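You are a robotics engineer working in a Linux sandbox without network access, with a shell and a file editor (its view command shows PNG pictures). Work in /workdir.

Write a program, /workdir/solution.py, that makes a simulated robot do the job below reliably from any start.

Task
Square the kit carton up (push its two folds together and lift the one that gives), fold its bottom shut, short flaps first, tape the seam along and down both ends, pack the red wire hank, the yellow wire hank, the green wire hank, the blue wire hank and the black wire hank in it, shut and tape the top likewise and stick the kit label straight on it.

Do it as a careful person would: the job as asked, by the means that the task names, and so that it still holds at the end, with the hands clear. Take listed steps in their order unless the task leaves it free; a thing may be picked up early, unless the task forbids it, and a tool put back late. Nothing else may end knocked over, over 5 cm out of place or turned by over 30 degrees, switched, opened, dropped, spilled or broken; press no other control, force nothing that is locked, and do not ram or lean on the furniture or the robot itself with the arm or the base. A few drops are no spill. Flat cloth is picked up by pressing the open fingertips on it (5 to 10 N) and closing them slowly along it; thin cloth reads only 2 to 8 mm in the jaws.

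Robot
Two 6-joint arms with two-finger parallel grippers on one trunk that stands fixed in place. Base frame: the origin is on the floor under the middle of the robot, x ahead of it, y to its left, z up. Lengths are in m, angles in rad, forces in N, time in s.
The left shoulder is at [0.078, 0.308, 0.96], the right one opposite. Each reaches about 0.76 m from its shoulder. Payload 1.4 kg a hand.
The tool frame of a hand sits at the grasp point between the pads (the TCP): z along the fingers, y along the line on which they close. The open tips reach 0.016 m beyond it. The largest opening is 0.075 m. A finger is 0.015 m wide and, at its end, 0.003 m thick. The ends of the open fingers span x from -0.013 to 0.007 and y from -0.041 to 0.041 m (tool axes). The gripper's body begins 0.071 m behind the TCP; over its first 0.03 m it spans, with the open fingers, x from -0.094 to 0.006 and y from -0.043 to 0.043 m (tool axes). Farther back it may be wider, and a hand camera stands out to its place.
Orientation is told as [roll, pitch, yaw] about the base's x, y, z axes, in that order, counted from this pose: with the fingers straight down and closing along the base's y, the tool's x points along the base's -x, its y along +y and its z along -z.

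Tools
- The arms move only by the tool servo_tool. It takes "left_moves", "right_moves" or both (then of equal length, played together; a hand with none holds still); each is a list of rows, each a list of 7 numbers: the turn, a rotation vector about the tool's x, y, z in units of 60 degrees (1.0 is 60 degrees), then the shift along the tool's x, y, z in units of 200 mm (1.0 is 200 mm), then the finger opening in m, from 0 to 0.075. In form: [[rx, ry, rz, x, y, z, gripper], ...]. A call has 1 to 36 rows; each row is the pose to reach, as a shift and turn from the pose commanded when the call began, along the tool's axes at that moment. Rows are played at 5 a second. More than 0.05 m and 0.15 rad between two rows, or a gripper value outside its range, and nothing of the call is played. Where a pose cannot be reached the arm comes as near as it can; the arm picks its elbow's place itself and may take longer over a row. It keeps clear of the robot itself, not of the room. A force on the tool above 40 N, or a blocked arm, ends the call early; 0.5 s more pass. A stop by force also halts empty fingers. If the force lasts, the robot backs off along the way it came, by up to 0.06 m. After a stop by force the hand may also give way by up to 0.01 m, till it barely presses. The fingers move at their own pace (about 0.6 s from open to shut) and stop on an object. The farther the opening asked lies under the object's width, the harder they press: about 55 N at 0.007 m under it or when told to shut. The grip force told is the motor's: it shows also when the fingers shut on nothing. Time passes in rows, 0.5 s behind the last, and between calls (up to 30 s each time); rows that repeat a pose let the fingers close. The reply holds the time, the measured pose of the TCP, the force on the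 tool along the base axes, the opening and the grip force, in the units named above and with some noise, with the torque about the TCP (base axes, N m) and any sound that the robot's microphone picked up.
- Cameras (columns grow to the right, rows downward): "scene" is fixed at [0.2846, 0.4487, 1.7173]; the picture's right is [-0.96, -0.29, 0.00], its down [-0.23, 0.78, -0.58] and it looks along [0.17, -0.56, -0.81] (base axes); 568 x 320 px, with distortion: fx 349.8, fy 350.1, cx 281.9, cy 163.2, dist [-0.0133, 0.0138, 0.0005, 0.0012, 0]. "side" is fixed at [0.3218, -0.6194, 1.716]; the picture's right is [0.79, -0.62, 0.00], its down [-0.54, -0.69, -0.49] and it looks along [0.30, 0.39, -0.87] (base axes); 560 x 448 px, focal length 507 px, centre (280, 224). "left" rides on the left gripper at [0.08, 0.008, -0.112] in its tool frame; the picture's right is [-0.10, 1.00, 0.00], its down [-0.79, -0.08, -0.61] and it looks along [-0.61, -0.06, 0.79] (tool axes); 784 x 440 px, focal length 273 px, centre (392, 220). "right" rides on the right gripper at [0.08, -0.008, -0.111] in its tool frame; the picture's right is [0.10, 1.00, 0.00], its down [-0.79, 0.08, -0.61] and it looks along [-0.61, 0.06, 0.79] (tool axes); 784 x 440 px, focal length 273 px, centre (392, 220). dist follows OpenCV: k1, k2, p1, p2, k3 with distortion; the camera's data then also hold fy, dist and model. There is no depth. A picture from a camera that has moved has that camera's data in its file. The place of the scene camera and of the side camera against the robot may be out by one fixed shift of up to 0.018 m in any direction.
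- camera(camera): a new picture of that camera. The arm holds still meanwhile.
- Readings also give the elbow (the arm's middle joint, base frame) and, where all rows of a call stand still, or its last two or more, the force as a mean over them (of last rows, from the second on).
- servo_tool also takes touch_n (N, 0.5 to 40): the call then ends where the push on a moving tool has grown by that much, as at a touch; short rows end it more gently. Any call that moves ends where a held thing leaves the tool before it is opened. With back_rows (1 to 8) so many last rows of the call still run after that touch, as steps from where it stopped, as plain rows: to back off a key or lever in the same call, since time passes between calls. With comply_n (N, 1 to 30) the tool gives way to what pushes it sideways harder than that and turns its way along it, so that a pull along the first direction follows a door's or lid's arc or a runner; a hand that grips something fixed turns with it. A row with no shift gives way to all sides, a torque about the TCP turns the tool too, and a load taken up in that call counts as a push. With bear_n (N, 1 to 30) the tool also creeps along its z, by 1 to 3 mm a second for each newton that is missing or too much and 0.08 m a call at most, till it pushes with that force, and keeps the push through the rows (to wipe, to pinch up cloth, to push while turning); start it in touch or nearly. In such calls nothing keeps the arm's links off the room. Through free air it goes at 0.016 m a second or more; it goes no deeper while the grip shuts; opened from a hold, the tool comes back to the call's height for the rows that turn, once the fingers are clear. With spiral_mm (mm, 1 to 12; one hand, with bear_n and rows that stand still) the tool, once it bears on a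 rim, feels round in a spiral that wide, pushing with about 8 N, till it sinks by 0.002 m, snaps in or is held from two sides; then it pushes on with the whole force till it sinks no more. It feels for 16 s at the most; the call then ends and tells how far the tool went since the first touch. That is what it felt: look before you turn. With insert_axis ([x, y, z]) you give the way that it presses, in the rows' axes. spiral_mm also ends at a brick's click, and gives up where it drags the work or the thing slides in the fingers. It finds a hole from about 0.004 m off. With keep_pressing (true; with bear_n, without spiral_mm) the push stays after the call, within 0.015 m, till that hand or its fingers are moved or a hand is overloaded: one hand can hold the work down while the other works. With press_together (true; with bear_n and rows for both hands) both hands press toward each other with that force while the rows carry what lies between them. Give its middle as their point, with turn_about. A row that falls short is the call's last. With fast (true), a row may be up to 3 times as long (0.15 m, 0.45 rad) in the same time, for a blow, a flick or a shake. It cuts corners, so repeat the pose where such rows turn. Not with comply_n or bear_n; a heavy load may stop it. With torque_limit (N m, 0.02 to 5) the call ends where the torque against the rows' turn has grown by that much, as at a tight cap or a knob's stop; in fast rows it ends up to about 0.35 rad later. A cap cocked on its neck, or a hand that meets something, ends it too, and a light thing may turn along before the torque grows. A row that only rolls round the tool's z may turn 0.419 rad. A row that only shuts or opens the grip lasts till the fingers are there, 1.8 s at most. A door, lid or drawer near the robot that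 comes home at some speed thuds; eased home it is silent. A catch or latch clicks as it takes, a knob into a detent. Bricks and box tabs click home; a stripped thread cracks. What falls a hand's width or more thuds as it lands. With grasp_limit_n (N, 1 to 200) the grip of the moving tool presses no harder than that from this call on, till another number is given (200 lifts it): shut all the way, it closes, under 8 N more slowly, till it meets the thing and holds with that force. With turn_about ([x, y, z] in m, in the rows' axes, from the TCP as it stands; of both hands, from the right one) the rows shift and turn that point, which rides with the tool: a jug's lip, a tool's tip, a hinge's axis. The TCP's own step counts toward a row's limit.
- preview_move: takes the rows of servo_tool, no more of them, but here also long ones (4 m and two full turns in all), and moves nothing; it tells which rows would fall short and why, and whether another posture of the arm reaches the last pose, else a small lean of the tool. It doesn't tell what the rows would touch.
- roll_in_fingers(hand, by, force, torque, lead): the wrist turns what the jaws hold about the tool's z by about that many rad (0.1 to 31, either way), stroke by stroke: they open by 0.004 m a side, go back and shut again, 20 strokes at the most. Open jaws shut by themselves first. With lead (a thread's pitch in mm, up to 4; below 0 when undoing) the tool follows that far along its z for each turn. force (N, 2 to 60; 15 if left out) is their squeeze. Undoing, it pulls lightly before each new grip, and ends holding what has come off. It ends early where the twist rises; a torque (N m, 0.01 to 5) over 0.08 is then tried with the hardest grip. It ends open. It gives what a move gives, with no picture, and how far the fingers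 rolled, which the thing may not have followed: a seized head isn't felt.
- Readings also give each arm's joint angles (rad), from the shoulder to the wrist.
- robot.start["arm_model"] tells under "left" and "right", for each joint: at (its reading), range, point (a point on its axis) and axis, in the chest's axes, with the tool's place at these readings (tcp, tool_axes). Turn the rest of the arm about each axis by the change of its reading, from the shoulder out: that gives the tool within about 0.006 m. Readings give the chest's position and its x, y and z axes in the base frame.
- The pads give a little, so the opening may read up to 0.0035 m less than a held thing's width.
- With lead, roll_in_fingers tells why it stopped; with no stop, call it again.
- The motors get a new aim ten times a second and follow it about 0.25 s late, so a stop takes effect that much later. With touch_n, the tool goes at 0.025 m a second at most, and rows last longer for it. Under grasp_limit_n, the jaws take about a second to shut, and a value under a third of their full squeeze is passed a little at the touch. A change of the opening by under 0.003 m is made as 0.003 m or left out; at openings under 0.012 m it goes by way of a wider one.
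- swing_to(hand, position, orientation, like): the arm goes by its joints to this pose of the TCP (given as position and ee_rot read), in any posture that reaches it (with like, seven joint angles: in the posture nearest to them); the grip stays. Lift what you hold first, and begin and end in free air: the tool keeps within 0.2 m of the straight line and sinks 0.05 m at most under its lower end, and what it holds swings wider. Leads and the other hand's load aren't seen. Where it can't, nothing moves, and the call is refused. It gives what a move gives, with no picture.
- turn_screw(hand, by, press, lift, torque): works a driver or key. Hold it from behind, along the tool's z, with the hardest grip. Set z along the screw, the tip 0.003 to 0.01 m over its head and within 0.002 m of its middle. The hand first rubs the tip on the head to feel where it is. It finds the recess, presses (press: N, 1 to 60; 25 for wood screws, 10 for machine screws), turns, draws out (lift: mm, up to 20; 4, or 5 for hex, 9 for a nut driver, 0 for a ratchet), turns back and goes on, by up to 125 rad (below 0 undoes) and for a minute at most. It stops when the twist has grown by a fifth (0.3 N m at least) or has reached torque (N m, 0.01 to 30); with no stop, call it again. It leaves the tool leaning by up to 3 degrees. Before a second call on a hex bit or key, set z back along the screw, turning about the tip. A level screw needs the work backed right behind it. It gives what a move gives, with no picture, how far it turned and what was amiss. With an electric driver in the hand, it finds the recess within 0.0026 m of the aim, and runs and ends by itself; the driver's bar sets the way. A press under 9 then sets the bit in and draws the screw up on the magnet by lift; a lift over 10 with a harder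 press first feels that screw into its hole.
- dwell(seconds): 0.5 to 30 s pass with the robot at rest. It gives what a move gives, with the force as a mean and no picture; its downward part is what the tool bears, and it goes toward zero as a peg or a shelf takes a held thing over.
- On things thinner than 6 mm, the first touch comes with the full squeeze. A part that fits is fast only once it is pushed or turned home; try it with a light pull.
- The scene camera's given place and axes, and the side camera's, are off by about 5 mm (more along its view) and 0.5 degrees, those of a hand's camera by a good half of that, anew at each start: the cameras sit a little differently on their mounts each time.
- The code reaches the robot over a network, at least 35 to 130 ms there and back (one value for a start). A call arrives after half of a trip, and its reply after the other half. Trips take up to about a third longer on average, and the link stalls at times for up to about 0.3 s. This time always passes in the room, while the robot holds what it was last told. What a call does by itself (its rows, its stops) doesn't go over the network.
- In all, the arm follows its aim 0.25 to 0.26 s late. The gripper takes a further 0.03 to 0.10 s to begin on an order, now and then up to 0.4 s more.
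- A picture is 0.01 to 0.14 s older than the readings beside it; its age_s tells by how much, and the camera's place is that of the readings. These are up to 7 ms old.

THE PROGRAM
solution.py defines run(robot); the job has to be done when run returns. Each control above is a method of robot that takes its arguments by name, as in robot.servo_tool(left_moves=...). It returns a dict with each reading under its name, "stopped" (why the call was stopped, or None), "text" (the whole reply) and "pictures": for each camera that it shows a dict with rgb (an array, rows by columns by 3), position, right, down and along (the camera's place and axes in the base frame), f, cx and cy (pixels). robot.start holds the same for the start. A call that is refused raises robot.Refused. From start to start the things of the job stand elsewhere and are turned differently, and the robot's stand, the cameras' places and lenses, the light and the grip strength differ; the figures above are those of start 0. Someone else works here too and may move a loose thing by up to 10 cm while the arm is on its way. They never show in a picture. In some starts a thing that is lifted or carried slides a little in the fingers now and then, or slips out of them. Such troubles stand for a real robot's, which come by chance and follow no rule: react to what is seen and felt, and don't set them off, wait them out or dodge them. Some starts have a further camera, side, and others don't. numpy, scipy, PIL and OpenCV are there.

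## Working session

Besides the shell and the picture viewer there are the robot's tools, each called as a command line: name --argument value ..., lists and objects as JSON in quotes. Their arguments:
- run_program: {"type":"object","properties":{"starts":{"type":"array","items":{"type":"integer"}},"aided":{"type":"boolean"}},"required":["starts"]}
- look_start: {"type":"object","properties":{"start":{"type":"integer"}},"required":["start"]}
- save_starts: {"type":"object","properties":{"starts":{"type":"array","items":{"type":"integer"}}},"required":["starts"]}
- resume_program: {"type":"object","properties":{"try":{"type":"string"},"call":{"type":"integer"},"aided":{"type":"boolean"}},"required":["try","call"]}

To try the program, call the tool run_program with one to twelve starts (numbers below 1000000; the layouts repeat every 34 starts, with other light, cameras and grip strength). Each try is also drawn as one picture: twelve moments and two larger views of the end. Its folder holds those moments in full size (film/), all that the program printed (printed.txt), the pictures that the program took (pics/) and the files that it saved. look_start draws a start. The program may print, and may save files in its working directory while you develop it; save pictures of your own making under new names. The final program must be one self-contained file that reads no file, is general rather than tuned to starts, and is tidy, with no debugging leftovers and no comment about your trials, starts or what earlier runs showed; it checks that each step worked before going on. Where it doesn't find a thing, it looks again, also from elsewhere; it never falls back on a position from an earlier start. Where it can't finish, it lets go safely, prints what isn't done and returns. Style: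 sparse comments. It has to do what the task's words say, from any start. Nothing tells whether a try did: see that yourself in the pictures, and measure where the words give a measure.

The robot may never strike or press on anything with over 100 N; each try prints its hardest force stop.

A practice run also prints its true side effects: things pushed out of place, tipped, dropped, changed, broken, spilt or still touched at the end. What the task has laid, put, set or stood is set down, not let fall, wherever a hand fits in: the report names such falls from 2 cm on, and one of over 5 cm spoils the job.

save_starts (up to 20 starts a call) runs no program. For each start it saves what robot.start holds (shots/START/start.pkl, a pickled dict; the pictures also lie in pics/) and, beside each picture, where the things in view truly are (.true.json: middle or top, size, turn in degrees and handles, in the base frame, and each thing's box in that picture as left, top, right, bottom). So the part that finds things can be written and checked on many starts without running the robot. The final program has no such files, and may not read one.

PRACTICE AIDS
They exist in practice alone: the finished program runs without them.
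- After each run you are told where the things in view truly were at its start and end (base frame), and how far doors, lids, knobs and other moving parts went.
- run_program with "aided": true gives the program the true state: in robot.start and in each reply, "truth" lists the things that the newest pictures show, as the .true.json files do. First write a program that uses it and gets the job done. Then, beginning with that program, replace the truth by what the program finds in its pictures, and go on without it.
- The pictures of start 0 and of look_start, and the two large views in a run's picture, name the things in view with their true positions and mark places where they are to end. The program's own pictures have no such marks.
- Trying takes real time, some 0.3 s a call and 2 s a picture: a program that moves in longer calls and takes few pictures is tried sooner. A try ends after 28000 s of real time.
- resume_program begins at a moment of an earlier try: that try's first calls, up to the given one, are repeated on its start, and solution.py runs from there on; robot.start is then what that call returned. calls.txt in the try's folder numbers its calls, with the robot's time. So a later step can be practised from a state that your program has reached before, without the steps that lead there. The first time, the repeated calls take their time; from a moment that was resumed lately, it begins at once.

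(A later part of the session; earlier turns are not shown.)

```bash
cd /workdir && cat src/kin.py src/motion.py
```

```text
import cv2
import numpy as np
from scipy.spatial.transform import Rotation

X, Y, Z = np.eye(3)
LEVEL = X + Y
DOWN = np.diag([-1.0, 1.0, -1.0])
TABLE = 0.74
rad = np.radians


class Failed(Exception):
    pass


def vec(*a):
    return np.array(a, float)


def norm(v):
    return float(np.linalg.norm(v))


def unit(v):
    return np.asarray(v, float) / (norm(v) + 1e-12)


def wrap(a, period=2 * np.pi):
    return (a + period / 2) % period - period / 2


def az(angle):
    return vec(np.cos(angle), np.sin(angle), 0)


def heading(v):
    return float(np.arctan2(v[1], v[0]))


def at_height(p, z):
    return vec(p[0], p[1], z)


def cross(a, b):
    return vec(a[1] * b[2] - a[2] * b[1], a[2] * b[0] - a[0] * b[2], a[0] * b[1] - a[1] * b[0])


def exp_rot(rv):
    return cv2.Rodrigues(np.asarray(rv, float))[0]


def log_rot(R):
    return Rotation.from_matrix(R).as_rotvec()


def turn(axis, angle):
    return exp_rot(unit(axis) * angle)


def from_rpy(rpy):
    return Rotation.from_euler('xyz', rpy).as_matrix() @ DOWN


def to_rpy(R):
    return Rotation.from_matrix(R @ DOWN).as_euler('xyz')


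def tool_axes(z, y=None, x=None):
    z = unit(z)
    if y is None:
        y = cross(z, x)
    y = unit(y - z * np.dot(y, z))
    return np.column_stack([cross(y, z), y, z])


def leaning(toward, degrees):
    """Finger direction: down, tipped toward a level direction."""
    return toward * np.sin(rad(degrees)) - Z * np.cos(rad(degrees))


SIDES = {'left': 1, 'right': -1}
UPPER, FORE, FORE_BEND, WRIST = 0.264, 0.25224, 0.24017, 0.074
WRIST_TO_TCP = vec(0.044, 0.0, 0.1663)
Q_LOW = vec(-2.58, -1.536, 0.035, -1.536, -1.536, -2.06)
Q_HIGH = vec(2.58, 2.059, 3.054, 1.536, 1.536, 2.06)
FLEX = vec(0, 0.027, 0, 0.055, 0.08, 0)


def levers(q):
    """The lever of the hand's weight about each joint."""
    pitch = q[1] + q[2] + q[3]
    wrist = (WRIST + 0.06 * np.cos(q[4])) * np.sin(pitch) + 0.012 * np.cos(pitch)
    elbow = wrist + FORE * np.sin(q[1] + q[2] - FORE_BEND)
    return vec(0, elbow + UPPER * np.sin(q[1]), elbow, wrist, 0.06 * np.sin(q[4]) * np.cos(pitch), 0)


class Arm:
    """Kinematics in the motors' angles: as read, or with errors (six joint offsets and a shift) as they truly are."""

    def __init__(self, side, errors=None):
        self.base, self.offset, self.flex = vec(0.06, 0.3 * SIDES[side], 0.96), np.zeros(6), 0
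        if errors is not None:
            self.offset, self.flex = errors[:6] - 0.25 * FLEX * np.eye(6)[1], FLEX
            self.base = self.base + errors[6:] + errors[3] * vec(0.24, 0, -0.044) + errors[4] * 0.13 * Y

    def true(self, q):
        return q + self.offset + self.flex * levers(q)

    def chain(self, q):
        """Shoulder, elbow, two wrist points, the TCP and the tool's axes."""
        q = self.true(q)
        out = az(q[0])
        pts = [self.base + 0.02 * out]
        pitch = q[1] + q[2] + q[3]
        for length, a in ((UPPER, q[1]), (FORE, q[1] + q[2] - FORE_BEND), (WRIST, pitch)):
            pts.append(pts[-1] + length * (np.sin(a) * out + np.cos(a) * Z))
        R = exp_rot(Z * q[0]) @ exp_rot(Y * pitch) @ exp_rot(X * q[4]) @ exp_rot(Z * q[5])
        return pts + [pts[-1] + R @ WRIST_TO_TCP], R

    def tcp(self, q):
        pts, R = self.chain(q)
        return pts[4], R

    def ik(self, p, R):
        """Joint angles and their least distance from a limit (below 0: out of reach)."""
        w = p - R @ WRIST_TO_TCP - self.base
        yaw = heading(w)
        M = exp_rot(-Z * yaw) @ R
        pitch = np.arctan2(M[0, 2], M[2, 2]) % (2 * np.pi)
        r = np.hypot(w[0], w[1]) - 0.02 - WRIST * np.sin(pitch)
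        h = w[2] - WRIST * np.cos(pitch)
        d = np.hypot(r, h)
        bend = np.arccos(min(max((d * d - UPPER ** 2 - FORE ** 2) / (2 * UPPER * FORE), -1), 1))
        q1 = np.arctan2(r, h) - np.arctan2(FORE * np.sin(bend), UPPER + FORE * np.cos(bend))
        q2 = bend + FORE_BEND
        q = vec(yaw, q1, q2, wrap(pitch - q1 - q2), -np.arcsin(min(max(M[1, 2], -1), 1)),
                np.arctan2(M[1, 0], M[1, 1])) - self.offset
        q -= self.flex * levers(q)
        return q, min((q - Q_LOW).min(), (Q_HIGH - q).min(), 8 * (UPPER + FORE - d))

    def outward(self, p):
        return unit((p - self.base) * LEVEL)

    def eased(self, p, R, most=0.45, spare=0.03):
        """R, pitched outward just as far as the arm needs to reach p."""
        across = cross(Z, self.outward(p))
        best, best_margin = R, self.ik(p, R)[1]
        for angle in np.arange(0.02, most, 0.02):
            if best_margin >= spare:
                break
            pitched = turn(across, -angle) @ R
            margin = self.ik(p, pitched)[1]
            if margin > best_margin + 0.005:
                best, best_margin = pitched, margin
        return best

    def jacobian(self, q):
        pts, R = self.chain(q)
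        q = self.true(q)
        across = cross(Z, az(q[0]))
        axes = [Z, across, across, across, (R @ turn(Z, -q[5]))[:, 0], R[:, 2]]
        pivots = [self.base, *pts[:4], pts[3]]
        return np.array([[*cross(a, pts[4] - c), *a] for a, c in zip(axes, pivots)]).T
from kin import *

DRY_FRICTION = vec(0.006, -0.004, 0.019, 0.020, 0.0175, 0.017)
LOAD_FRICTION = vec(0, 0.08, 0, 0.09, 0.07, 0)
BIAS = vec(0, -0.001, -0.004, 0, 0, 0)
STIFFNESS = vec(80, 80, 80, 10, 10, 10)
OPEN = 0.075


class Hand:
    """One arm: its goal (p, R, g), the joint command that makes up for friction and load, and the readings."""

    def __init__(self, side, reply):
        self.side, self.sign = side, SIDES[side]
        self.told, self.arm = Arm(side), Arm(side)
        self.g, self.weight = OPEN, None
        self.read(reply)
        self.resync()
        self.exact = True

    def read(self, reply):
        s = self.side
        self.q = self.told.ik(vec(*reply[s + '_position']), from_rpy(reply[s + '_ee_rot']))[0]
        self.pos, self.rot = self.arm.tcp(self.q)
        self.force = vec(*reply.get(s + '_mean force', reply[s + '_wrist_force']))
        self.opening = reply[s + '_opening']

    def resync(self):
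        self.p, self.R = self.pos, self.rot
        self.goal, self.command = self.q.copy(), self.q.copy()
        self.slack, self.push = np.zeros((2, 6))
        self.exact = False

    def calibrate(self, errors):
        self.arm = Arm(self.side, errors)
        self.p, self.R = self.arm.tcp(self.goal)
        self.pos, self.rot = self.arm.tcp(self.q)

    def friction(self, q):
        """How far each joint stays behind its command."""
        return DRY_FRICTION + LOAD_FRICTION * np.abs(levers(q)) * (1.2 if self.weight else 1)

    def sag(self, q, push=np.zeros(6)):
        """Joint offsets that carry what the hand holds and give a push at the TCP."""
        if self.weight:
            newtons, centre = self.weight
            push = push + np.r_[newtons * Z, cross(self.arm.tcp(q)[1] @ centre, newtons * Z)]
        return self.arm.jacobian(q).T @ push / STIFFNESS + BIAS


def blend(a, b, t):
    return a[0] + (b[0] - a[0]) * t, a[1] @ exp_rot(log_rot(a[1].T @ b[1]) * t), b[2], a[3] + (b[3] - a[3]) * t


def steps_between(a, b, step, swing):
    return max(norm(b[0] - a[0]) / step, norm(log_rot(a[1].T @ b[1])) / swing)


class Rig:
    def __init__(self, robot):
        self.robot = robot
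        self.left, self.right = self.hands = Hand('left', robot.start), Hand('right', robot.start)
        self.heard = ''

    def call(self, name, **args):
        reply = getattr(self.robot, name)(**args)
        if 'left_position' in reply:
            self.left.read(reply)
            self.right.read(reply)
        self.heard += str(reply.get('heard', ''))
        return reply

    def play(self, plans, **options):
        """plans: {hand: [(joint command, opening), ...]}. True if all of it was played."""
        rows = {h: [] for h in plans}
        last = {h: h.command for h in plans}
        for i in range(len(next(iter(plans.values())))):
            aim = {h: np.clip(plan[i][0], Q_LOW + 0.01, Q_HIGH - 0.01) for h, plan in plans.items()}
            n = int(max(steps_between(h.told.tcp(last[h]), h.told.tcp(aim[h]), 0.046, 0.14) for h in plans)) + 1
            for h in plans:
                rows[h] += [(last[h] + (aim[h] - last[h]) * (k + 1) / n, plans[h][i][1]) for k in range(n)]
            last = aim
        total = len(next(iter(rows.values())))
        size = int(np.ceil(total / np.ceil(total / 36)))
        for first in range(0, total, size):
            moves = {}
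            for h in plans:
                p0, R0 = h.told.tcp(h.command)
                poses = [(*h.told.tcp(q), g) for q, g in rows[h][first:first + size]]
                moves[h.side + '_moves'] = [np.r_[log_rot(R0.T @ R) * 3 / np.pi, R0.T @ (p - p0) * 5, g].tolist()
                                            for p, R, g in poses]
            reply = self.call('servo_tool', **moves, **options)
            for h in plans:
                h.command, h.g = rows[h][first:first + size][-1]
            if reply['stopped'] or 'out of reach' in reply['text']:
                for h in self.hands if reply['stopped'] else plans:
                    h.resync()
                    if not reply['stopped']:
                        self.swing(h, h.pos, h.rot)
                return False
        return True

    def move(self, paths, step=0.03, swing=0.12, hold=1, **options):
        """paths: {hand: [(p, R, g[, push]), ...]}, played together; None keeps a value."""
        poses = {h: [(h.p, h.R, h.g, h.push)] for h in paths}
        for i in range(max(map(len, paths.values()))):
            legs = {}
            for h, path in paths.items():
                a = poses[h][-1]
                b = path[i] if i < len(path) else a
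                push = np.r_[b[3], np.zeros(6)][:6] if len(b) > 3 and b[3] is not None else np.zeros(6)
                legs[h] = a, (*(old if new is None else new for old, new in zip(a[:3], b)), push)
            n = max(1, int(np.ceil(max(steps_between(a, b, step, swing) for a, b in legs.values()) - 1e-6)))
            for h, (a, b) in legs.items():
                poses[h] += [blend(a, b, (k + 1) / n) for k in range(n)]
        poses = {h: [(p, h.arm.eased(p, R), *rest) for p, R, *rest in v[1:]] for h, v in poses.items()}
        solved = {h: [h.arm.ik(*pose[:2]) for pose in v] for h, v in poses.items()}
        for h, v in solved.items():
            worst = int(np.argmin([margin for q, margin in v]))
            if v[worst][1] < -0.03:
                raise Failed(f'the {h.side} hand cannot reach {poses[h][worst][0].round(3)} {v[worst][0].round(2)}')
        plans = {h: [] for h in paths}
        for h, v in solved.items():
            for (q, margin), (p, R, g, push) in zip(v, poses[h]):
                friction = h.friction(q)
                h.slack = np.clip(h.slack + 6 * (q - h.goal), -friction, friction)
                h.goal, h.p, h.R, h.push = q, p, R, push
                plans[h].append((q + h.slack + h.sag(q, push), g))
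            plans[h] += plans[h][-1:] * hold
        return self.play(plans, **options)

    def travel(self, paths, **options):
        """Like move, but by the joints from waypoint to waypoint, which keeps them within their ranges."""
        dense = {h: [] for h in paths}
        last = {h: (h.p, h.R) for h in paths}
        for i in range(max(map(len, paths.values()))):
            legs = {}
            for h, path in paths.items():
                p, R, g = path[min(i, len(path) - 1)][:3]
                p, R = last[h][0] if p is None else p, last[h][1] if R is None else R
                legs[h] = h.arm.ik(*last[h])[0], h.arm.ik(p, h.arm.eased(p, R))[0], g
                last[h] = h.arm.tcp(legs[h][1])
            n = int(max(max(steps_between(h.arm.tcp(a), last[h], 0.034, 0.11), np.abs(b - a).max() / 0.2)
                        for h, (a, b, g) in legs.items())) + 1
            for h, (a, b, g) in legs.items():
                dense[h] += [(*h.arm.tcp(a + (b - a) * (k + 1) / n), g) for k in range(n)]
        return self.move(dense, step=0.045, swing=0.14, **options)

    def go(self, hand, p=None, R=None, g=None, push=None, **options):
        return self.move({hand: [(p, R, g, push)]}, **options)

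    def settle(self, *hands, tol=0.003, tries=2):
        """In free air, correct the command till the readings meet the goal."""
        for h in hands:
            if not h.exact:
                self.swing(h, h.p, h.R)
        for _ in range(tries):
            plans = {}
            for h in hands:
                if steps_between((h.pos, h.rot), (h.p, h.R), tol, 8 * tol) > 1:
                    miss, friction = h.goal - h.q, 0.9 * h.friction(h.goal)
                    lag = h.command - h.q - h.sag(h.goal)
                    h.slack = np.where(miss > 0.003, np.maximum(lag, friction),
                                       np.where(miss < -0.003, np.minimum(lag, -friction), h.slack))
                    plans[h] = [(h.goal + h.slack + h.sag(h.goal), h.g)] * 2
            if not plans:
                return
            self.play(plans)

    def swing(self, hand, p, R):
        q = hand.arm.ik(p, R)[0]
        position, axes = hand.told.tcp(q)
        try:
            reply = self.call('swing_to', hand=hand.side, position=position.tolist(), orientation=to_rpy(axes).tolist())
        except self.robot.Refused:
            return
        hand.resync()
        if not reply['stopped']:
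            hand.p, hand.R, hand.goal, hand.command, hand.exact = p, R, q, q, True
```

```bash
cd /workdir && sed -n 290,542p src/job.py
```

```text
        for _ in range(25):
            if not self.flat_in_place():
                self.slide_flat()
            elif self.confirm(dict(zip(self.hands, [tip(p + 0.1 * Z, R, g) for p, R, g in self.at_folds(gaps[0])])), 0.85, 0.007):
                if self.squeeze_open(gaps.pop(0)):
                    return
                self.locate()
                if not gaps:
                    break
        raise Failed('the carton does not open')

    def at_folds(self, g):
        """The left fingertips behind the low fold and the right ones, open by g, behind the raised one."""
        c, u, v = self.eyes.carton.origin, *self.eyes.carton.axes.T[:2]
        stop = tool_axes(leaning(u, 23) + 0.2 * v, y=-u) @ turn(Z, -0.1)
        ram = tool_axes(leaning(-u, 25) + 0.2 * v, y=-u) @ turn(Z, 0.1)
        return (c - 0.186 * u, stop, 0), (c + (0.186 + g / 2) * u + 0.003 * Z, ram, g)

    def squeeze_open(self, g):
        """Push the folds together and lift the raised one. The rear finger on the table sets the height of the other."""
        rig, L, R, u = self.rig, self.left, self.right, self.eyes.carton.axes[:, 0]
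        (a, stop, _), (b, ram, _) = self.at_folds(g)
        self.land({L: (a, stop, 0), R: (b, ram, g)})
        low, l0, r0 = L.pos[2], L.pos, R.pos

        def span():
            return (tip_of(R, 1) - tip_of(L)) @ u
        for _ in range(8):
            before = span()
            l0 = l0 + u * ((L.pos - l0) @ u + np.clip(before - 0.335, 0.006, 0.02))
            rig.move({L: [(l0, stop, 0, 4 * u - 3 * Z)], R: [(r0, ram, g, -4 * Z)]}, step=0.008)
            if before - span() < 0.003 and span() < 0.348:
                break
        l0, r0, corner = at_height(L.pos, low), at_height(R.pos, r0[2]), tip_of(R, 1)

        def anchor(force):
            return l0, stop, 0, force * u - 6 * Z

        def lift(angle, force):
            return r0 + WIDE * (np.cos(rad(angle)) * u + np.sin(rad(angle)) * Z - u), ram, g, -force * u
        rig.move({L: [anchor(8)], R: [(r0, ram, g, -8 * u - 4 * Z)]})
        flat = span()
        for force, angle in ((15, 0), (20, 2), (21, 6), (20, 10), (14, 18), (8, 27)):
            rig.move({L: [anchor(force)], R: [lift(angle, force)]})
            print('span', flat, span())
            if span() < flat - 0.016 and angle < 3:
                break
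        if angle > 20 and span() < flat - 0.011:
            rig.move({L: [anchor(2)] * 7, R: [lift(40, 4)] + [lift(a, 1) for a in (55, 70, 85, 70, 55, 42)]})
            self.break_creases(u, corner - WIDE * u, l0 + stop @ TIP, stop)
            return True
        rig.move({L: [anchor(5), anchor(0)], R: [lift(min(angle, 5), 5), lift(0, 0)]}, step=0.015)
        rig.move({L: [(l0 - 0.008 * u + 0.01 * Z, stop, 0), (l0 - 0.015 * u + 0.1 * Z, stop, 0)],
                  R: [(r0 + 0.012 * u + 0.004 * Z, ram, g), (r0 + 0.025 * u + 0.1 * Z, ram, g)]}, step=0.015)
        return False

    def break_creases(self, u, hinge, fold, stop):
        """Lay the tube over the other way, so that it springs back to square."""
        rig, L, R = self.rig, self.left, self.right
        v = cross(Z, u)

        def cap(angle, back=0.044, up=0.0, lean=30, push=None):
            corner = at_height(hinge, TABLE + 2 * BOARD) + WIDE * (np.cos(rad(angle)) * u + np.sin(rad(angle)) * Z)
            return tip(corner - back * u + up * Z, tool_axes(leaning(-u, lean) + 0.2 * v, y=-u), 0.05, push, 1)
        stop = turn(v, -rad(14)) @ stop
        rig.move({L: [tip(fold, stop, 0, -5 * Z)], R: [(R.p + 0.03 * u, None, None), cap(40, -0.01, 0.04), cap(40, 0.006, 0.035)]})
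        rig.settle(R)
        rig.move({R: [cap(28, 0.02)]}, step=0.02)
        rig.move({R: [cap(32, 0.055), cap(42, 0.058), cap(55, 0.056), cap(70, 0.052), cap(85, 0.046, push=-2 * u),
                      cap(97, push=-2 * u - 5 * Z), cap(99, push=-13 * Z)]}, step=0.02)
        rig.move({L: [tip(fold - back * u + up * Z, stop) for back, up in ((0.02, 0.015), (0.1, 0.16), (0.2, 0.2))]})
        rig.move({R: [cap(a, lean=lean, push=-f * Z) for a, lean, f in ((110, 25, 9), (120, 15, 6), (130, 3, 3), (138, 3, 3))]}, step=0.02)
        rig.call('dwell', seconds=8)
        rig.move({R: [cap(a, lean=3, push=-3 * Z) for a in (130, 115, 100, 93)] + [cap(90, up=0.05, lean=3)]}, step=0.02)
        self.eyes.carton = Carton('lying', hinge - LONG / 2 * u, heading(u), give=(15, 3, 3))

    def stand_up(self):
        """Take the lying tube by its upper near flap and set it down on its other end."""
        rig, R = self.rig, self.right
        rig.move({R: [(R.p + 0.05 * Z, None, None)]})
        self.locate()
        for _ in range(5):
            tube = self.eyes.carton
            if tube.rest == 'inverted':
                return
            u = tube.along(-Y)
            v = cross(Z, u)

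            def pitch(angle):
                return turn(u, -rad(angle)) @ tool_axes(v, x=u)
            grip = tube.origin + 0.02 * u + WIDE / 2 * np.cos(tube.state[3]) * tube.axes[:, 0] - 0.1 * v + 0.158 * Z
            back = -0.05 * pitch(30)[:, 2]
            if not self.confirm({R: (grip + back + 0.08 * Z, pitch(60), 0.05)}):
                continue
            rig.go(R, grip + back, pitch(30))
            rig.settle(R)
            rig.go(R, grip)
            rig.go(R, g=0, hold=4)
            top = self.bench + vec(0.07, -0.02, 0.22)
            hang = turn(Z, -heading(v)) @ pitch(90)
            rig.move({R: [(grip + 0.06 * Z, pitch(45), 0), (top + vec(-0.09, 0, 0.06), hang, 0)]}, hold=2)
            rig.move({R: [(top + vec(-0.035, 0, 0.025), hang, 0), (top, hang, 0)]}, step=0.01)
            rig.go(R, g=0.04, hold=3)
            rig.go(R, top + 0.08 * Z)
            self.locate(Carton('inverted', self.bench, -np.pi / 2), tube)
        raise Failed('the carton cannot be stood up')

    def hinge_height(self):
        return TABLE + HIGH + (FLAP - 0.003 if self.eyes.carton.rest == 'inverted' else 0)

    def finger_on_flap(self, hand, c, across, half, angle, force=0.0, out=0.0, up=0.0):
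        inward = -hand.sign * across
        along = Z * np.cos(rad(angle)) + inward * np.sin(rad(angle))
        normal = inward * np.cos(rad(angle)) - Z * np.sin(rad(angle))
        ahead = cross(across, Z)
        R = tool_axes(leaning(inward, np.interp(angle, (93, 120, 153), (32, 18, 6))) + 0.28 * ahead, x=-ahead)
        return tip(c - (half + out) * inward + 0.052 * along - 0.005 * normal + up * Z, R, 0, force * normal)

    def carry_box(self, place, seam, tol):
        """Carry the open box by a long flap till it stands at that place, its seam that way."""
        rig, eyes, L, R = self.rig, self.eyes, self.left, self.right

        def on_flap(middle, along, up=0.0, g=None):
            return at_height(middle, self.hinge_height() + 0.056 + up) + (WIDE / 2 + 0.002) * cross(along, Z), facing(along, 20), g

        def as_found(*args):
            return on_flap(eyes.carton.origin, eyes.carton.along(seam + az(rad(70))), *args)
        for _ in range(7):
            way = place - eyes.carton.origin
            if norm(way) < tol and abs(wrap(eyes.carton.state[2] - heading(seam), np.pi)) < 7 * tol:
                return
            if not self.confirm({L: (vec(0.36, 0.15, 1.02), None, None), R: as_found(0.06, 0.05)}, self.hinge_height() + 0.11):
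                continue
            rig.move({R: [as_found(0.04), as_found()]})
            rig.go(R, g=0, hold=4)
            rig.move({R: [as_found(0.008), on_flap(place + 0.005 * unit(way), seam, 0.008)]})
            rig.settle(R)
            rig.go(R, R.p - 0.008 * Z)
            rig.go(R, g=0.04, hold=3)
            rig.go(R, R.p + 0.06 * Z)
            eyes.carton.state[:3] = *place[:2], heading(seam)
            self.locate()
        raise Failed('the box cannot be set in its place')

    def fold_pair(self, long, most, place, seam):
        """Fold two opposite flaps in, one with each hand."""
        rig = self.rig

        def on(hand, *args, **more):
            box = self.eyes.carton
            c = at_height(box.origin, self.hinge_height() + BOARD * long)
            return self.finger_on_flap(hand, c, cross(Z, box.along()) if long else box.along(Y), (WIDE if long else LONG) / 2, *args, **more)
        for _ in range(4):
            self.carry_box(place, seam, 0.02 if long else 0.04)
            if self.confirm({h: on(h, 0, out=0.04, up=0.08) for h in self.hands}, self.hinge_height() + 0.12):
                break
        rig.move({h: [on(h, 0, out=0.03, up=0.07), on(h, 0, out=0.02)] for h in self.hands})
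        rig.settle(*self.hands)
        angles = {h: 0 for h in self.hands}
        for _ in range(9):
            free = [h for h in self.hands if norm(h.pos - h.p) < 0.026 and angles[h] < most]
            if not free:
                break
            sweeps = {h: np.linspace(angles[h], min(angles[h] + most / 4, most), 4) for h in free}
            rig.move({h: [on(h, a, min(a / 3, 6.5 if long else 5)) for a in sweep] for h, sweep in sweeps.items()}, step=0.012)
            angles.update({h: sweep[-1] for h, sweep in sweeps.items()})
        return on

    def fold_short(self):
        place, seam = (self.berth, -self.left.arm.outward(self.berth)) if self.eyes.carton.sealed else (self.bench, Y)
        on = self.fold_pair(False, 153, place, seam)
        self.rig.call('dwell', seconds=2)
        self.rig.move({h: [on(h, 125), on(h, 100), on(h, 70, up=0.04)] for h in self.hands}, step=0.012)
        self.eyes.carton.state[[4, 6]] = rad(87)

    def lid(self):
        """Middle of the shut flaps' top, the seam's direction and the one to its left."""
        box = self.eyes.carton
        return at_height(box.origin, self.hinge_height() + 0.005), box.along(), cross(Z, box.along())

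    def bar(self, along, across, up=0.0, force=0.0, lean=55):
        """The shut left fingers, laid from the left onto the top of the box."""
        c, s, w = self.lid()
        return tip(c + along * s + across * w + (up + 0.003) * Z, tool_axes(leaning(-w, lean) + 0.3 * s, x=-s), 0, -force * Z)

    def fold_long(self):
        rig, L, R = self.rig, self.left, self.right
        self.fold_pair(True, 92, self.spot, seam_at(R, self.spot, self.eyes.carton.sealed))
        w = self.lid()[2]
        rig.move({L: [self.bar(-0.005, 0.025, 0.008, 2, 40), self.bar(-0.05, 0.02, 0.008, 2), self.bar(-0.055, -0.015, 0.007, 2),
                      self.bar(-0.055, -0.015, 0, 11.5)]}, step=0.015)
        rig.move({R: [(R.p + 0.04 * Z - 0.03 * w, None, None), (R.p + 0.1 * Z - 0.12 * w, None, OPEN)]})
        self.eyes.carton.state[4:] = np.pi / 2
        if not self.eyes.see_carton(self.eyes.carton):
            raise Failed('the long flaps are not shut')

    def take_gun(self):
        rig, eyes, R = self.rig, self.eyes, self.right
        for attempt in range(6):
            gun = eyes.gun
            rig.travel({R: [(gun.origin + gun.axes @ GRIP + 0.13 * Z, gun.axes @ GUN_HAND, OPEN)]})
            rig.settle(R)
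            if not eyes.see_fixture('gun', eyes.find_gun):
                rig.travel({R: [self.gaze(R, gun.origin + 0.05 * (attempt % 3 - 1) * Y, 0.33)]})
                eyes.see_fixture('gun', eyes.find_gun)
                continue
            print('gun moved', eyes.gun.state - gun.state)
            if gun.gap(eyes.gun) > 0.02:
                continue
            p, rot = self.rest = eyes.gun.origin + eyes.gun.axes @ GRIP, eyes.gun.axes @ GUN_HAND
            rig.go(R, p + 0.06 * Z, rot)
            rig.settle(R)
            rig.go(R, p, step=0.015)
            rig.go(R, g=0, hold=3)
            if 0.016 < R.opening < 0.028:
                self.butt = eyes.butt()
                R.weight = 4.5, GUN_HAND.T @ (vec(-0.005, -0.01, 0.026) - GRIP)
                rig.go(R, p + 0.2 * Z)
                print('butt', self.butt, eyes.butt())
                return
            rig.go(R, g=OPEN, hold=3)
            rig.go(R, p + 0.1 * Z)
        raise Failed('the tape gun cannot be gripped')

    def put_gun_back(self):
        rig, R = self.rig, self.right
        p, rot = self.rest
        rig.travel({R: [(p + 0.24 * Z, rot, None), (p + 0.12 * Z, rot, None)]})
        rig.go(R, p + 0.02 * Z)
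        rig.settle(R)
        rig.go(R, p - 0.002 * Z, step=0.005)
        R.weight = None
        rig.go(R, p, hold=2)
        rig.go(R, g=0.06, hold=3)
        rig.go(R, p + 0.12 * Z)

    def tape(self):
        """Stick the end on the far wall, roll up it, along the seam and down the near wall, and tip the blade in."""
        rig, L, R = self.rig, self.left, self.right
        c, s, w = self.lid()
        trim = 0 * X

        def at(along, up, tilt, down=0, ahead=0):
            e1, e2 = leaning(s, tilt), leaning(s, tilt + 90)
            G, force = np.column_stack([e1, e2, cross(e1, e2)]), ahead * s - down * Z
            lever = G @ (ROLLER - GRIP)
            return c + trim + along * s + (0.012 + up) * Z - lever, G @ GUN_HAND, None, np.r_[force, cross(lever, force)]

        def roller():
            return R.pos + R.rot @ GUN_HAND.T @ (ROLLER - GRIP) - c - 0.012 * Z

        def roll(*poses, **options):
            nonlocal trim
```

```bash
cd /workdir && cat src/see.py
```

```text
from copy import deepcopy as copy
from motion import *

LONG, WIDE, HIGH, FLAP, BOARD = 0.2, 0.14, 0.091, 0.071, 0.0036
HANK_Z, LABEL_Z = TABLE + 0.011, TABLE + 0.075
COLOURS = 'red', 'yellow', 'green', 'blue', 'black'
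BACKLASH = 0.002
HAND_SPREAD = np.r_[[0.0025] * 3, [0.005] * 3, rad([0.45, 0.5, 0.5, 3, 3, 3]), [0.003] * 3]
FIXED_SPREAD = np.repeat([0.009, 0.008], 3)
CELL = 0.005
GRID = np.stack(np.meshgrid(np.arange(0.1, 0.9, CELL), np.arange(-0.8, 0.45, CELL), [0], indexing='ij'), -1)[:, :, 0]
CORNERS = np.array([(a, b, c) for a in (-1, 1) for b in (-1, 1) for c in (-1, 1)])


def disc(r):
    return cv2.getStructuringElement(cv2.MORPH_ELLIPSE, (2 * r + 1, 2 * r + 1))


def morph(mask, how, r):
    return cv2.morphologyEx(mask.astype('u1'), how, disc(r)) > 0


def blur(a, sigma):
    return cv2.GaussianBlur(a.astype('f4'), (0, 0), sigma)


def fit(misses, x, scale, rounds=2):
    """Least squares that gives little weight to misses over scale; x counts in spreads from the guess."""
    for _ in range(rounds):
        r, step = misses(x), 0 * x
        J = np.column_stack([misses(x + 0.001 * e) - r for e in np.eye(len(x))]) * 1000
        for _ in range(6):
            weighed = J.T / (1 + ((r + J @ step) / scale) ** 2)
            step = -np.linalg.solve(weighed @ J + np.eye(len(x)), weighed @ r + x)
        x = x + step
    return x, np.abs(misses(x))


def mount(side):
    """Place and axes of a hand's camera in its tool frame."""
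    s = SIDES[side]
    return vec(0.0803, 0.0078 * s, -0.1113), tool_axes(vec(-0.6093, -0.0597 * s, 0.7906), x=vec(-0.0995 * s, 0.995, 0))


class View:
    """One picture: where its camera stood, and its pixels sorted by colour against the bare table's."""

    def __init__(self, name, picture, tint=None, lag=0):
        self.name = name
        self.told = vec(*picture['position']), np.array([picture[k] for k in ('right', 'down', 'along')], float).T
        self.at, self.axes = self.told
        if name in SIDES:
            place, axes = mount(name)
            R = self.axes @ axes.T
            self.q = Arm(name).ik(self.at - R @ place, R)[0] - lag
        self.f = vec(picture['f'], picture.get('fy', picture['f']))
        self.centre = vec(picture['cx'], picture['cy']) - 0.5
        self.dist = vec(*picture.get('dist', np.zeros(5)))
        self.size = vec(*picture['rgb'].shape[1::-1])
        rgb = blur(picture['rgb'], 0.8)
        logs = np.log(rgb + 4)
        pixels = np.dstack([logs[..., 0] - logs[..., 1], logs[..., 2] - logs[..., 1], rgb[..., 1]])
        self.tint = self.table_tint(pixels) if tint is None else tint
        r, b, v = pixels[..., 0] - self.tint[0], pixels[..., 1] - self.tint[1], pixels[..., 2] / self.tint[2]
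        self.bright = v
        self.close = self.at[2] < TABLE + 0.25
        self.masks = m = {
            'red': (r > 0.45) & (b > -0.75 * r), 'yellow': (b < -0.55) & (r < -0.36 * b),
            'green': (r < -0.35) & (b < 0.1), 'blue': (b > 0.35) & (r < -0.15),
            'black': (v < (0.15 if self.close else 0.36)) & (np.hypot(r, b - 0.1) < 0.3),
            'tape': (b < -0.6) & (r > -0.3 * b) & (r < -b),
            'bare': (np.hypot(r, b) < 0.09) & (v > 0.4),
            'white': (np.hypot(r, b - 0.14) < 0.08) & (v > 0.7),
            'slate': (np.hypot(r + 0.14, b - 0.3) < 0.12) & (v > 0.2) & (v < 0.7)}
        m['card'] = (r > 0.1) & (r < 0.42) & (b < -0.1) & (b > -0.65) & (v > 0.1) | m['tape']

    def table_tint(self, pixels):
        uv = self.project(GRID[48:112, 60:230].reshape(-1, 3) + TABLE * Z)
        found = self.sample(pixels, uv[self.inside(uv)])
        found = found[found[:, 2] > 0.7 * np.percentile(found[:, 2], 90)]
        tint = found[np.argmax([(np.abs(found - c)[:, :2].max(1) < 0.03).sum() for c in found[::40]]) * 40]
        for _ in range(3):
            tint = np.median(found[np.abs(found - tint)[:, :2].max(1) < 0.06], 0)
        return tint

    def place(self, fix):
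        """fix: the camera's shift and turn on its mount, then its arm's errors."""
        if self.name in SIDES:
            p, R = Arm(self.name, fix[6:]).tcp(self.q)
            place, axes = mount(self.name)
            self.at, self.axes = p + R @ (place + fix[:3]), R @ exp_rot(fix[3:6]) @ axes
        else:
            self.at, self.axes = self.told[0] + fix[:3], exp_rot(fix[3:6]) @ self.told[1]
        return self

    def depth(self, points):
        return (points - self.at) @ self.axes[:, 2]

    def project(self, points):
        d = (points - self.at) @ self.axes
        xy = d[..., :2] / np.maximum(d[..., 2:], 0.005)
        if self.dist.any():
            k1, k2, p1, p2, k3 = self.dist
            x, y = xy[..., :1], xy[..., 1:]
            r = np.minimum(x * x + y * y, 2)
            xy = xy * (1 + k1 * r + k2 * r * r + k3 * r ** 3 + 2 * p1 * y + 2 * p2 * x) + r * (p2, p1)
        return xy * self.f + self.centre

    def on_level(self, uv, z):
        xy = (uv - self.centre) / self.f
        if self.dist.any():
            xy = cv2.undistortPoints(xy.reshape(1, 1, 2), np.eye(3), self.dist).ravel()
        ray = self.axes @ np.r_[xy, 1]
        return self.at + ray * (z - self.at[2]) / min(ray[2], -1e-3)

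    def inside(self, uv, margin=1):
        return ((uv >= margin) & (uv <= self.size - 1 - margin)).all(-1)

    def sample(self, image, uv):
        i = np.clip(np.round(uv), 0, self.size - 1).astype(int)
        return image[i[..., 1], i[..., 0]]

    def shows(self, mask, points):
        uv = self.project(points)
        return self.sample(self.masks[mask], uv) & self.inside(uv)

    def plain(self):
        """The cells of the table that look bare and even."""
        cells = GRID + TABLE * Z
        shade = self.sample(self.bright, self.project(cells))
        return morph(self.shows('bare', cells), cv2.MORPH_ERODE, 3) & (cv2.erode(shade, disc(3)) > 0.86 * cv2.dilate(shade, disc(3)))

    def hanks(self, colour, z=HANK_Z):
        """Pixel and place of each coil of that colour that lies free and in full view."""
        labels, stats, middles = cv2.connectedComponentsWithStats(morph(self.masks[colour], cv2.MORPH_CLOSE, 1).astype('u1'))[1:]
        patch = np.stack(np.meshgrid(*[np.linspace(-0.05, 0.05, 101)] * 2, [0]), -1)[:, :, 0]
        found = []
        for i in np.flatnonzero(stats[1:, 4] > 30) + 1:
            p = self.on_level(middles[i], z)
            ray = p - self.at
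            if not (0.1 < p[0] < 0.9 and -0.8 < p[1] < 0.6 and -ray[2] > 0.4 * norm(ray)
                    and 0.025 < stats[i, 2:4].max() * self.depth(p) / self.f[0] < 0.16):
                continue
            uv = self.project(p + patch)
            body = morph(self.sample(labels, uv) == i, cv2.MORPH_OPEN, 1)
            body = morph(morph(body, cv2.MORPH_CLOSE, 4), cv2.MORPH_OPEN, 3).astype('u1')
            if body.sum() < 400:
                continue
            body = cv2.fillConvexPoly(body, cv2.convexHull(cv2.findNonZero(body)), 1) > 0
            ring = uv[morph(body, cv2.MORPH_DILATE, 9) & ~morph(body, cv2.MORPH_DILATE, 4)]
            lit = (self.sample(self.bright, ring) > (0.12 if self.close else 0.28)) & self.inside(ring)
            free = lit.mean() > 0.8 if self.close else lit.mean() > 0.93 and self.sample(self.masks['bare'], ring).mean() > 0.5
            if 1100 < body.sum() < 5000 and free:
                p = p + patch[body].mean(0)
                found.append((self.project(p), p))
        return found


def brick(middle, half, axes=np.eye(3)):
    return middle + (CORNERS * half) @ axes


def block(centre, top, along=X, half=(0, 0), radius=0.0):
    """What stands on the table, roughly: a box with rounded corners."""
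    return vec(*centre[:2]), top, along[:2], vec(*half), radius


def clearance(points, blocks):
    """Each point's distance from the nearest block (below 0: within)."""
    def distance(d):
        return np.linalg.norm(np.maximum(d, 0), axis=-1) + np.minimum(d.max(-1), 0)
    least = np.ones(points.shape[:-1])
    for centre, top, along, half, radius in blocks:
        side = distance(np.abs((points[..., :2] - centre) @ np.array([along, (-along[1], along[0])]).T) - half) - radius
        least = np.minimum(least, distance(np.stack([side, points[..., 2] - top], -1)))
    return least


class Model:
    """Convex parts of one colour. state: x, y, heading, then what else of its shape is fitted."""
    colour, spread, least, most = 'card', (), 25, 0.22

    def __init__(self, *state):
        self.state = vec(*state)

    def parts(self, state):
        return [part @ turn(Z, -state[2]) + at_height(state, TABLE) for part in self.shape(state[3:])]

    @property
    def origin(self):
        return at_height(self.state, TABLE)

    @property
    def axes(self):
        return turn(Z, self.state[2])

    def along(self, toward=X):
        """Its long axis, the way round that points toward that direction."""
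        return self.axes[:, 0] * (1 if self.axes[:, 0] @ toward >= 0 else -1)

    def gap(self, other):
        """About how far its parts lie from the other's."""
        return norm(self.origin - other.origin) + 0.12 * abs(wrap(self.state[2] - other.state[2], np.pi))

    def masks(self, view):
        own = view.masks[self.colour]
        return own, ~own & (view.bright > 0.3)

    def outline(self, view, reach):
        """Points on the outline (as pairs of corners and a share), their normals, and that edge in the picture."""
        parts = self.parts(self.state)
        corners = np.vstack(parts)
        uv, first, hulls, marks = view.project(corners), 0, [], []
        for part in parts:
            a = first + cv2.convexHull(uv[first:first + len(part)].astype('f4'), returnPoints=False).ravel()
            b = np.roll(a, -1)
            first += len(part)
            if view.depth(part).min() > 0.02:
                length = np.hypot(*(uv[b] - uv[a]).T) + 1e-9
                normals = (uv[b] - uv[a])[:, ::-1] * (1, -1) / length[:, None]
                hulls.append((normals, (normals * uv[a]).sum(1)))
                for i, j, n, count in zip(a, b, normals, np.minimum(np.round(length / 7), 14).astype(int)):
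                    marks += [(i, j, (k + 0.5) / count, *n) for k in range(count)]
        marks = np.array(marks).reshape(-1, 5)
        uv, normals = view.project(between(corners, marks)), marks[:, 3:]
        seen = view.inside(uv, 3)
        for sides, offsets in hulls:
            seen &= ((uv + 0.3 * normals) @ sides.T > offsets).any(1)
        marks, uv = marks[seen], uv[seen]
        steps = np.arange(-reach - 2, reach + 3.6, 0.5)
        line = uv[:, None] + steps[:, None] * marks[:, None, 3:]
        own, behind = (view.sample(mask, line) & view.inside(line) for mask in self.masks(view))
        edge = own[:, :-11] & own[:, 2:-9] & own[:, 4:-7] & ~own[:, 5:-6] & behind[:, 9:-2] & behind[:, 11:]
        nearest = np.where(edge, np.abs(steps[4:-7]), 1e3).argmin(1)
        found = line[np.arange(len(line)), nearest + 4] + 0.25 * marks[:, 3:]
        return marks[edge.any(1)], found[edge.any(1)]

    def cover(self, views):
        """A function of the state: its own colour less the background within the outline, in shares of all seen."""
        maps = []
        for view in views:
            own, behind = self.masks(view)
            maps.append(cv2.resize(own.astype('f4') - behind, None, fx=0.5, fy=0.5, interpolation=cv2.INTER_AREA))
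        sizes = None

        def score(state):
            nonlocal sizes
            parts, sums = self.parts(state), []
            for view, values in zip(views, maps):
                canvas = np.zeros(values.shape, 'u1')
                for part in parts:
                    uv = np.clip(view.project(part) * 4 - 2, -3e4, 3e4).astype('i4')
                    cv2.fillConvexPoly(canvas, cv2.convexHull(uv), 1, cv2.LINE_8, 3)
                sums.append(cv2.mean(values, canvas)[0] * cv2.countNonZero(canvas))
            if sizes is None:
                sizes = vec(*[(v.f[0] / max(norm(self.origin - v.at), 0.3)) ** 2 / 4 for v in views])
            return float((sums / sizes).mean())
        return score

    def search(self, views, turns=(0,), step=0.03):
        """Slide and turn the model till it covers most of its colour."""
        score, results = self.cover(views), []
        moves = np.eye(3, len(self.state)) * vec(1, 1, 9)[:, None]

        def climb(state, sizes):
            best = score(state)
            for size in sizes:
                for _ in range(6):
                    value, k = max((score(state + size * m), k) for k, m in enumerate([*moves, *-moves]))
                    if value <= best:
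                        break
                    best, state = value, state + size * [*moves, *-moves][k]
            return best, state
        for angle in turns:
            results.append(climb(self.state + angle * moves[2] / 9, (step, step / 2)))
        self.score, self.state = climb(max(results, key=lambda r: r[0])[1], (step / 4, step / 8))
        return self

    def refine(self, views, reaches=(8, 4, 2)):
        """Fit the outline to the pictures' edges."""
        guess, spread = self.state, np.r_[0.03, 0.03, 0.2, self.spread]
        for reach in reaches:
            edges = [(view, *self.outline(view, reach)) for view in views]

            def misses(x):
                corners = np.vstack(self.parts(guess + x * spread))
                return np.concatenate([edge_misses(corners, *e) for e in edges]) / 2
            x, errors = fit(misses, (self.state - guess) / spread, 0.15 * reach + 0.2)
            self.state = guess + x * spread
        self.support = int((errors < 0.75).sum())
        return self

    def misfit(self, views):
        """The shares of background within the outline and of its own colour just outside."""
        within, around = np.ones(2), np.ones(2)
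        for view in views:
            canvas = np.zeros(view.bright.shape, 'u1')
            for part in self.parts(self.state):
                cv2.fillConvexPoly(canvas, cv2.convexHull(np.clip(view.project(part).round(), -3e4, 3e4).astype('i4')), 1)
            own, behind = self.masks(view)
            inner = morph(canvas, cv2.MORPH_ERODE, 2)
            ring = morph(canvas, cv2.MORPH_DILATE, 6) & ~morph(canvas, cv2.MORPH_DILATE, 2)
            within += behind[inner].sum(), own[inner].sum()
            around += own[ring].sum(), behind[ring].sum()
        return within[0] / within.sum(), around[0] / around.sum()


def between(corners, marks):
    a, b = corners[marks[:, 0].astype(int)], corners[marks[:, 1].astype(int)]
    return a + (b - a) * marks[:, 2:3]


def edge_misses(corners, view, marks, found):
    return ((view.project(between(corners, marks)) - found) * marks[:, 3:]).sum(1)


class Carton(Model):
    """Beyond its pose, the state holds the angle at the folds and those of the short and long flaps that point up."""
    RESTS = {'lying': np.eye(3), 'inverted': turn(X, -np.pi / 2), 'upright': turn(X, np.pi / 2), 'on end': turn(Y, np.pi / 2)}

    def __init__(self, rest, middle, angle, walls=90, short=0, long=0, sealed=False, give=(8, 8, 8)):
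        super().__init__(*middle[:2], angle, *rad([walls, short, long, short, long]))
        self.rest, self.sealed, self.spread = rest, sealed, rad([*give, *give[1:]])

    def shape(self, angles):
        walls = X * np.cos(angles[0]) + Z * np.sin(angles[0])
        inward = cross(Y, walls)
        lift = BOARD / 2 * np.cos(angles[0]) ** 2 * Z
        panels = [(-WIDE / 2 * walls - lift, X, Z), (-LONG / 2 * X + lift, walls, inward),
                  (WIDE / 2 * walls + lift, X, -Z), (LONG / 2 * X - lift, walls, -inward)]
        parts = []
        for k, (middle, along, inward) in enumerate(panels):
            width, hinge = (WIDE, HIGH / 2 - BOARD) if k % 2 else (LONG, HIGH / 2)
            parts.append(brick(middle, (width / 2, hinge, BOARD / 2), np.array([along, Y, inward])))
            for end in (-1, 1):
                angle = angles[(2, 1, 4, 3)[k]] if (end < 0) == (self.rest == 'inverted') else np.pi / 2 * self.sealed
                out = end * Y * np.cos(angle) + inward * np.sin(angle)
                parts.append(brick(middle + end * hinge * Y + FLAP / 2 * out, (width / 2 - 0.002, FLAP / 2, BOARD / 2),
                                   np.array([along, out, cross(along, out)])))
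        parts = np.array(parts) @ self.RESTS[self.rest].T
        return parts - parts[..., 2].min() * Z

    def blocks(self):
        corners = self.shape(self.state[3:]).reshape(-1, 3)
        return [block(self.origin, TABLE + corners[:, 2].max(), self.along(), np.abs(corners[:, :2]).max(0))]


class Gun(Model):
    """The tape gun on its side: the red core of its roll, at the origin, and its red handle."""
    colour, least, most = 'red', 15, 0.35

    def shape(self, _):
        core = np.array([0.037 * az(a) + 0.054 * Z for a in np.arange(20) * np.pi / 10])
        return core, brick(vec(-0.125, -0.025, 0.03), (0.063, 0.01, 0.015))

    def blocks(self):
        return [block(self.origin + self.axes @ middle, TABLE + 0.058, self.along(), half, radius) for middle, half, radius in
                ((0 * X, (0, 0), 0.056), (vec(-0.035, -0.025, 0), (0.155, 0.012), 0), (vec(0.09, -0.045, 0), (0.02, 0.02), 0.012))]


class Label(Model):
    colour, height, least, most = 'white', LABEL_Z, 10, 0.45

    def shape(self, _):
        return [brick((self.height - TABLE) * Z, (0.045, 0.028, 0.0002))]

    def masks(self, view):
        own = morph(view.masks['white'], cv2.MORPH_CLOSE, 2)
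        return own, ~own & (view.bright > 0.15)

    def blocks(self):
        return [block(self.origin + 0.038 * self.axes[:, 0], LABEL_Z, self.along(), (0.06, 0.06)),
                block(self.origin, LABEL_Z, self.along(), (0.045, 0.028))]


def votes(views, mask, z):
    """For each cell of the level z: how many views show that colour there."""
    return sum(view.shows(mask, GRID + z * Z).astype('f4') for view in views)


def peak(values):
    return GRID[np.unravel_index(np.argmax(values), values.shape)]


def near(p, radius):
    return np.linalg.norm((GRID - p)[..., :2], axis=-1) < radius


def agreed(points, radius):
    """Indices of the largest group of points that lie together."""
    gaps = np.array([[norm(a - b) for a in points] for b in points])
    return np.flatnonzero(gaps[np.argmax(np.exp(-(gaps / radius) ** 2).sum(1))] < 1.5 * radius)


class Eyes:
    def __init__(self, rig):
        self.rig = rig
        self.fixed = [name for name in rig.robot.start['pictures'] if name not in SIDES]
        self.fix = {name: np.zeros(15 if name in SIDES else 6) for name in [*SIDES, *self.fixed]}
        self.tint, self.hanks = {}, {}
        self.carton = self.gun = self.label = None
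        self.front, self.side, self.back = 0, 1, 1

    def shoot(self, name):
        lag = BACKLASH * np.sign(getattr(self.rig, name).slack) if name in SIDES else 0
        return name, self.rig.call('camera', camera=name)['pictures'][name], lag

    def view(self, name, picture, lag):
        return View(name, picture, self.tint.get(name), lag).place(self.fix[name])

    def look(self, *names):
        return [self.view(*self.shoot(name)) for name in names or self.fix]

    def sight_hanks(self, views, radius):
        sightings = []
        for colour in COLOURS:
            found = [(view, colour, uv, p) for view in views for uv, p in view.hanks(colour)]
            if found:
                found = [found[i] for i in agreed([f[3] for f in found], radius)]
                weights = [(view.f[0] / norm(p - view.at)) ** 2 for view, _, _, p in found]
                self.hanks[colour] = np.average([f[3] for f in found], 0, weights)
                sightings += [f[:3] for f in found]
        return sightings

    def adjust(self, views, sightings, models, reach):
        """Fit the cameras' mounts, the joints' offsets and the things' places to all views at once."""
        blocks = [(HAND_SPREAD if name in SIDES else FIXED_SPREAD, 0 * fix, fix) for name, fix in self.fix.items()]
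        blocks += [(vec(0.1, 0.1, 0.002), at_height(p, HANK_Z), p) for p in self.hanks.values()]
        blocks += [(np.r_[0.1, 0.1, 1, m.spread], m.state.copy(), m.state) for m in models]
        fringe = np.full(len(self.fix), 0.5)
        blocks += [(0 * fringe + 0.4, fringe.copy(), fringe)]
        spread, prior, now = (np.concatenate(column) for column in zip(*blocks))
        edges = [[(view, *m.outline(view, reach)) for view in views] for m in models]
        placed = {}

        def misses(x):
            for (_, _, values), new in zip(blocks, np.split(prior + x * spread, np.cumsum([len(b[0]) for b in blocks]))):
                values[:] = new
            for view in views:
                if not np.array_equal(placed.get(view), self.fix[view.name]):
                    placed[view] = self.fix[view.name].copy()
                    view.place(placed[view])
            pixels = [view.project(self.hanks[colour]) - uv for view, colour, uv in sightings]
            for m, seen in zip(models, edges):
                corners, inset = np.vstack(m.parts(m.state)), dict(zip(self.fix, fringe))
                pixels += [0.4 * (edge_misses(corners, *e) - inset[e[0].name]) for e in seen]
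            return np.concatenate(pixels) / 0.6
        return float(np.percentile(fit(misses, (now - prior) / spread, 0.5 * reach + 0.5)[1], 85))

    def find_flat(self, views):
        start = peak(blur(votes(views, 'card', TABLE + 0.008) - votes(views, 'tape', TABLE + 0.008), 14))
        return Carton('lying', start, 0, walls=2, give=(0.5, 0.1, 0.1)).search(views, rad([0, 45, 90, 135]))

    def face_flat(self, views, flat):
        """Of the upper layer's two panels the short one lies at the low fold; a slot parts their flaps."""
        def slot(offset):
            spots = np.array([[(offset + a, side * b, 0.009) for side in (-1, 1) for b in np.linspace(0.052, 0.104, 9)]
                              for a in np.linspace(-0.012, 0.012, 25)]) @ flat.axes.T + flat.origin
            depths = []
            for view in views:
                uv = view.project(spots)
                values = view.sample(view.bright, uv)
                clear = view.sample(view.masks['card'], uv)[[0, -1]].all(0) & view.inside(uv).all(0)
                if clear.sum() > 4:
                    profile = values[:, clear].mean(1)
                    depths.append(1 - profile.min() / np.median(profile))
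            return np.mean(depths) if depths else 0
        if slot(0.03) > slot(-0.03):
            flat.state[2] += np.pi
        flat.state[2] = wrap(flat.state[2])

    def find_gun(self, views):
        start = peak(blur(votes(views, 'tape', TABLE + 0.045), 9))
        return Gun(*start[:2], 0).search(views, rad(np.arange(0, 360, 45)), 0.02).refine(views)

    def find_label(self, views):
        slate, white = votes(views, 'slate', LABEL_Z), votes(views, 'white', LABEL_Z)
        feeder = peak(blur(slate, 8))
        start = peak((blur(white, 4) - blur(white, 12)) * near(feeder, 0.11))
        label = Label(*start[:2], heading(feeder - start)).search(views, rad([0, -40, 40]), 0.012).refine(views)
        if label.axes[:, 0] @ (feeder - label.origin) < 0:
            label.state[2] += np.pi
        return label

    def fixtures(self):
        return self.gun.blocks() + self.label.blocks() + [block(vec(self.back + 0.1, -0.25), TABLE + 0.1, X, (0.1, 0.3))]

    def blocks(self, but=None):
        hanks = [block(p, TABLE + 0.026, radius=0.026) for colour, p in self.hanks.items() if colour != but]
        return hanks + self.carton.blocks() + self.fixtures()

    def map_table(self, views):
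        """Its front and left edges, and how far it is free behind the carton."""
        free = sum(view.plain().astype(int) for view in views) >= 4
        xs, ys = GRID[:, 0, 0], GRID[0, :, 1]
        self.front = np.percentile(xs[free[:, (ys > -0.4) & (ys < 0.2)].argmax(0)], 25) - 0.018
        self.side = np.percentile(ys[::-1][free[(xs > self.front + 0.03) & (xs < 0.6), ::-1].argmax(1)], 75) + 0.018
        room = clearance(GRID + TABLE * Z, self.blocks())
        taken = morph(~free & (room > 0.05), cv2.MORPH_OPEN, 2) & (GRID[..., 0] > self.front + 0.25)
        taken[-1] = True
        self.back = np.percentile(xs[taken[:, (ys > -0.3) & (ys < -0.05)].argmax(0)], 10) + 0.015

    def borne_out(self, model, views):
        misfit = model.misfit(views)
        print(type(model).__name__, getattr(model, 'rest', ''), model.state[:2].round(3), np.degrees(model.state[2:]).round(), model.support, np.round(misfit, 2))
        return model.support > model.least and max(misfit) < model.most

    def see_carton(self, guess, turns=(0,)):
        """Fit the carton as it is expected; True if the pictures bear that out."""
        views, self.carton = self.look(), guess
        found = copy(guess).search(views, turns).refine(views)
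        if not self.borne_out(found, views):
            return False
        self.carton = found
        return True

    def find_carton(self, shapes):
        """Seek it all over the table, in each of these shapes."""
        views, found = self.look(), []
        for shape in map(copy, shapes):
            z = (TABLE + shape.blocks()[0][1]) / 2
            start = peak(blur(votes(views, 'card', z) - votes(views, 'tape', z), 14) * (GRID[..., 0] < self.back))
            shape.state = np.r_[start[:2], shape.state[2:]]
            found.append(shape.search(views, rad([0, 45, 90, 135, 180, 225, 270, 315])).refine(views))
        best = min(found, key=lambda shape: sum(shape.misfit(views)))
        if not self.borne_out(best, views):
            return False
        self.carton = best
        return True

    def see_fixture(self, name, find):
        """Fit the gun or the label anew: near where it was, else anywhere."""
        views = self.look()
        found = copy(getattr(self, name)).search(views, step=0.015).refine(views)
        if not self.borne_out(found, views):
            found = find(views)
            if not self.borne_out(found, views):
                return False
        setattr(self, name, found)
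        return True

    def butt(self):
        """Where the gripped handle's end shows in the right hand's picture, and how large (px)."""
        rows, columns = np.nonzero(morph(self.look('right')[0].masks['red'], cv2.MORPH_OPEN, 8))
        return vec(np.median(rows), np.median(columns), np.sqrt(len(rows))) if len(rows) else 0 * X

    def see_hank(self, colour, cameras):
        for name in cameras:
            found = [p for uv, p in self.look(name)[0].hanks(colour) if p[0] > self.front and p[1] < self.side]
            if found:
                self.hanks[colour] = min(found, key=lambda p: norm(p - self.hanks.get(colour, p)))
                return True
        return False

    def survey(self, shots):
        """Calibrate cameras and arms on the things that lie about, and map the table."""
        self.tint = {}
        tints = [(shot[0], self.view(*shot).tint) for shot in shots]
        self.tint = {name: np.median([t for n, t in tints if n == name], 0) for name in self.fix}
        views = [self.view(*shot) for shot in shots]
        self.adjust(views, self.sight_hanks(views, 0.05), [], 16)
        sightings = self.sight_hanks(views, 0.02)
        self.carton = self.find_flat(views)
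        self.adjust(views, sightings, [self.carton], 12)
        self.face_flat(views, self.carton)
        self.adjust(views, sightings, [self.carton], 5)
        self.gun, self.label = self.find_gun(views), self.find_label(views)
        error = self.adjust(views, sightings, [self.carton, self.gun, self.label], 3)
        for hand in self.rig.hands:
            hand.calibrate(self.fix[hand.side][6:].copy())
        self.map_table(views)
        return error
```

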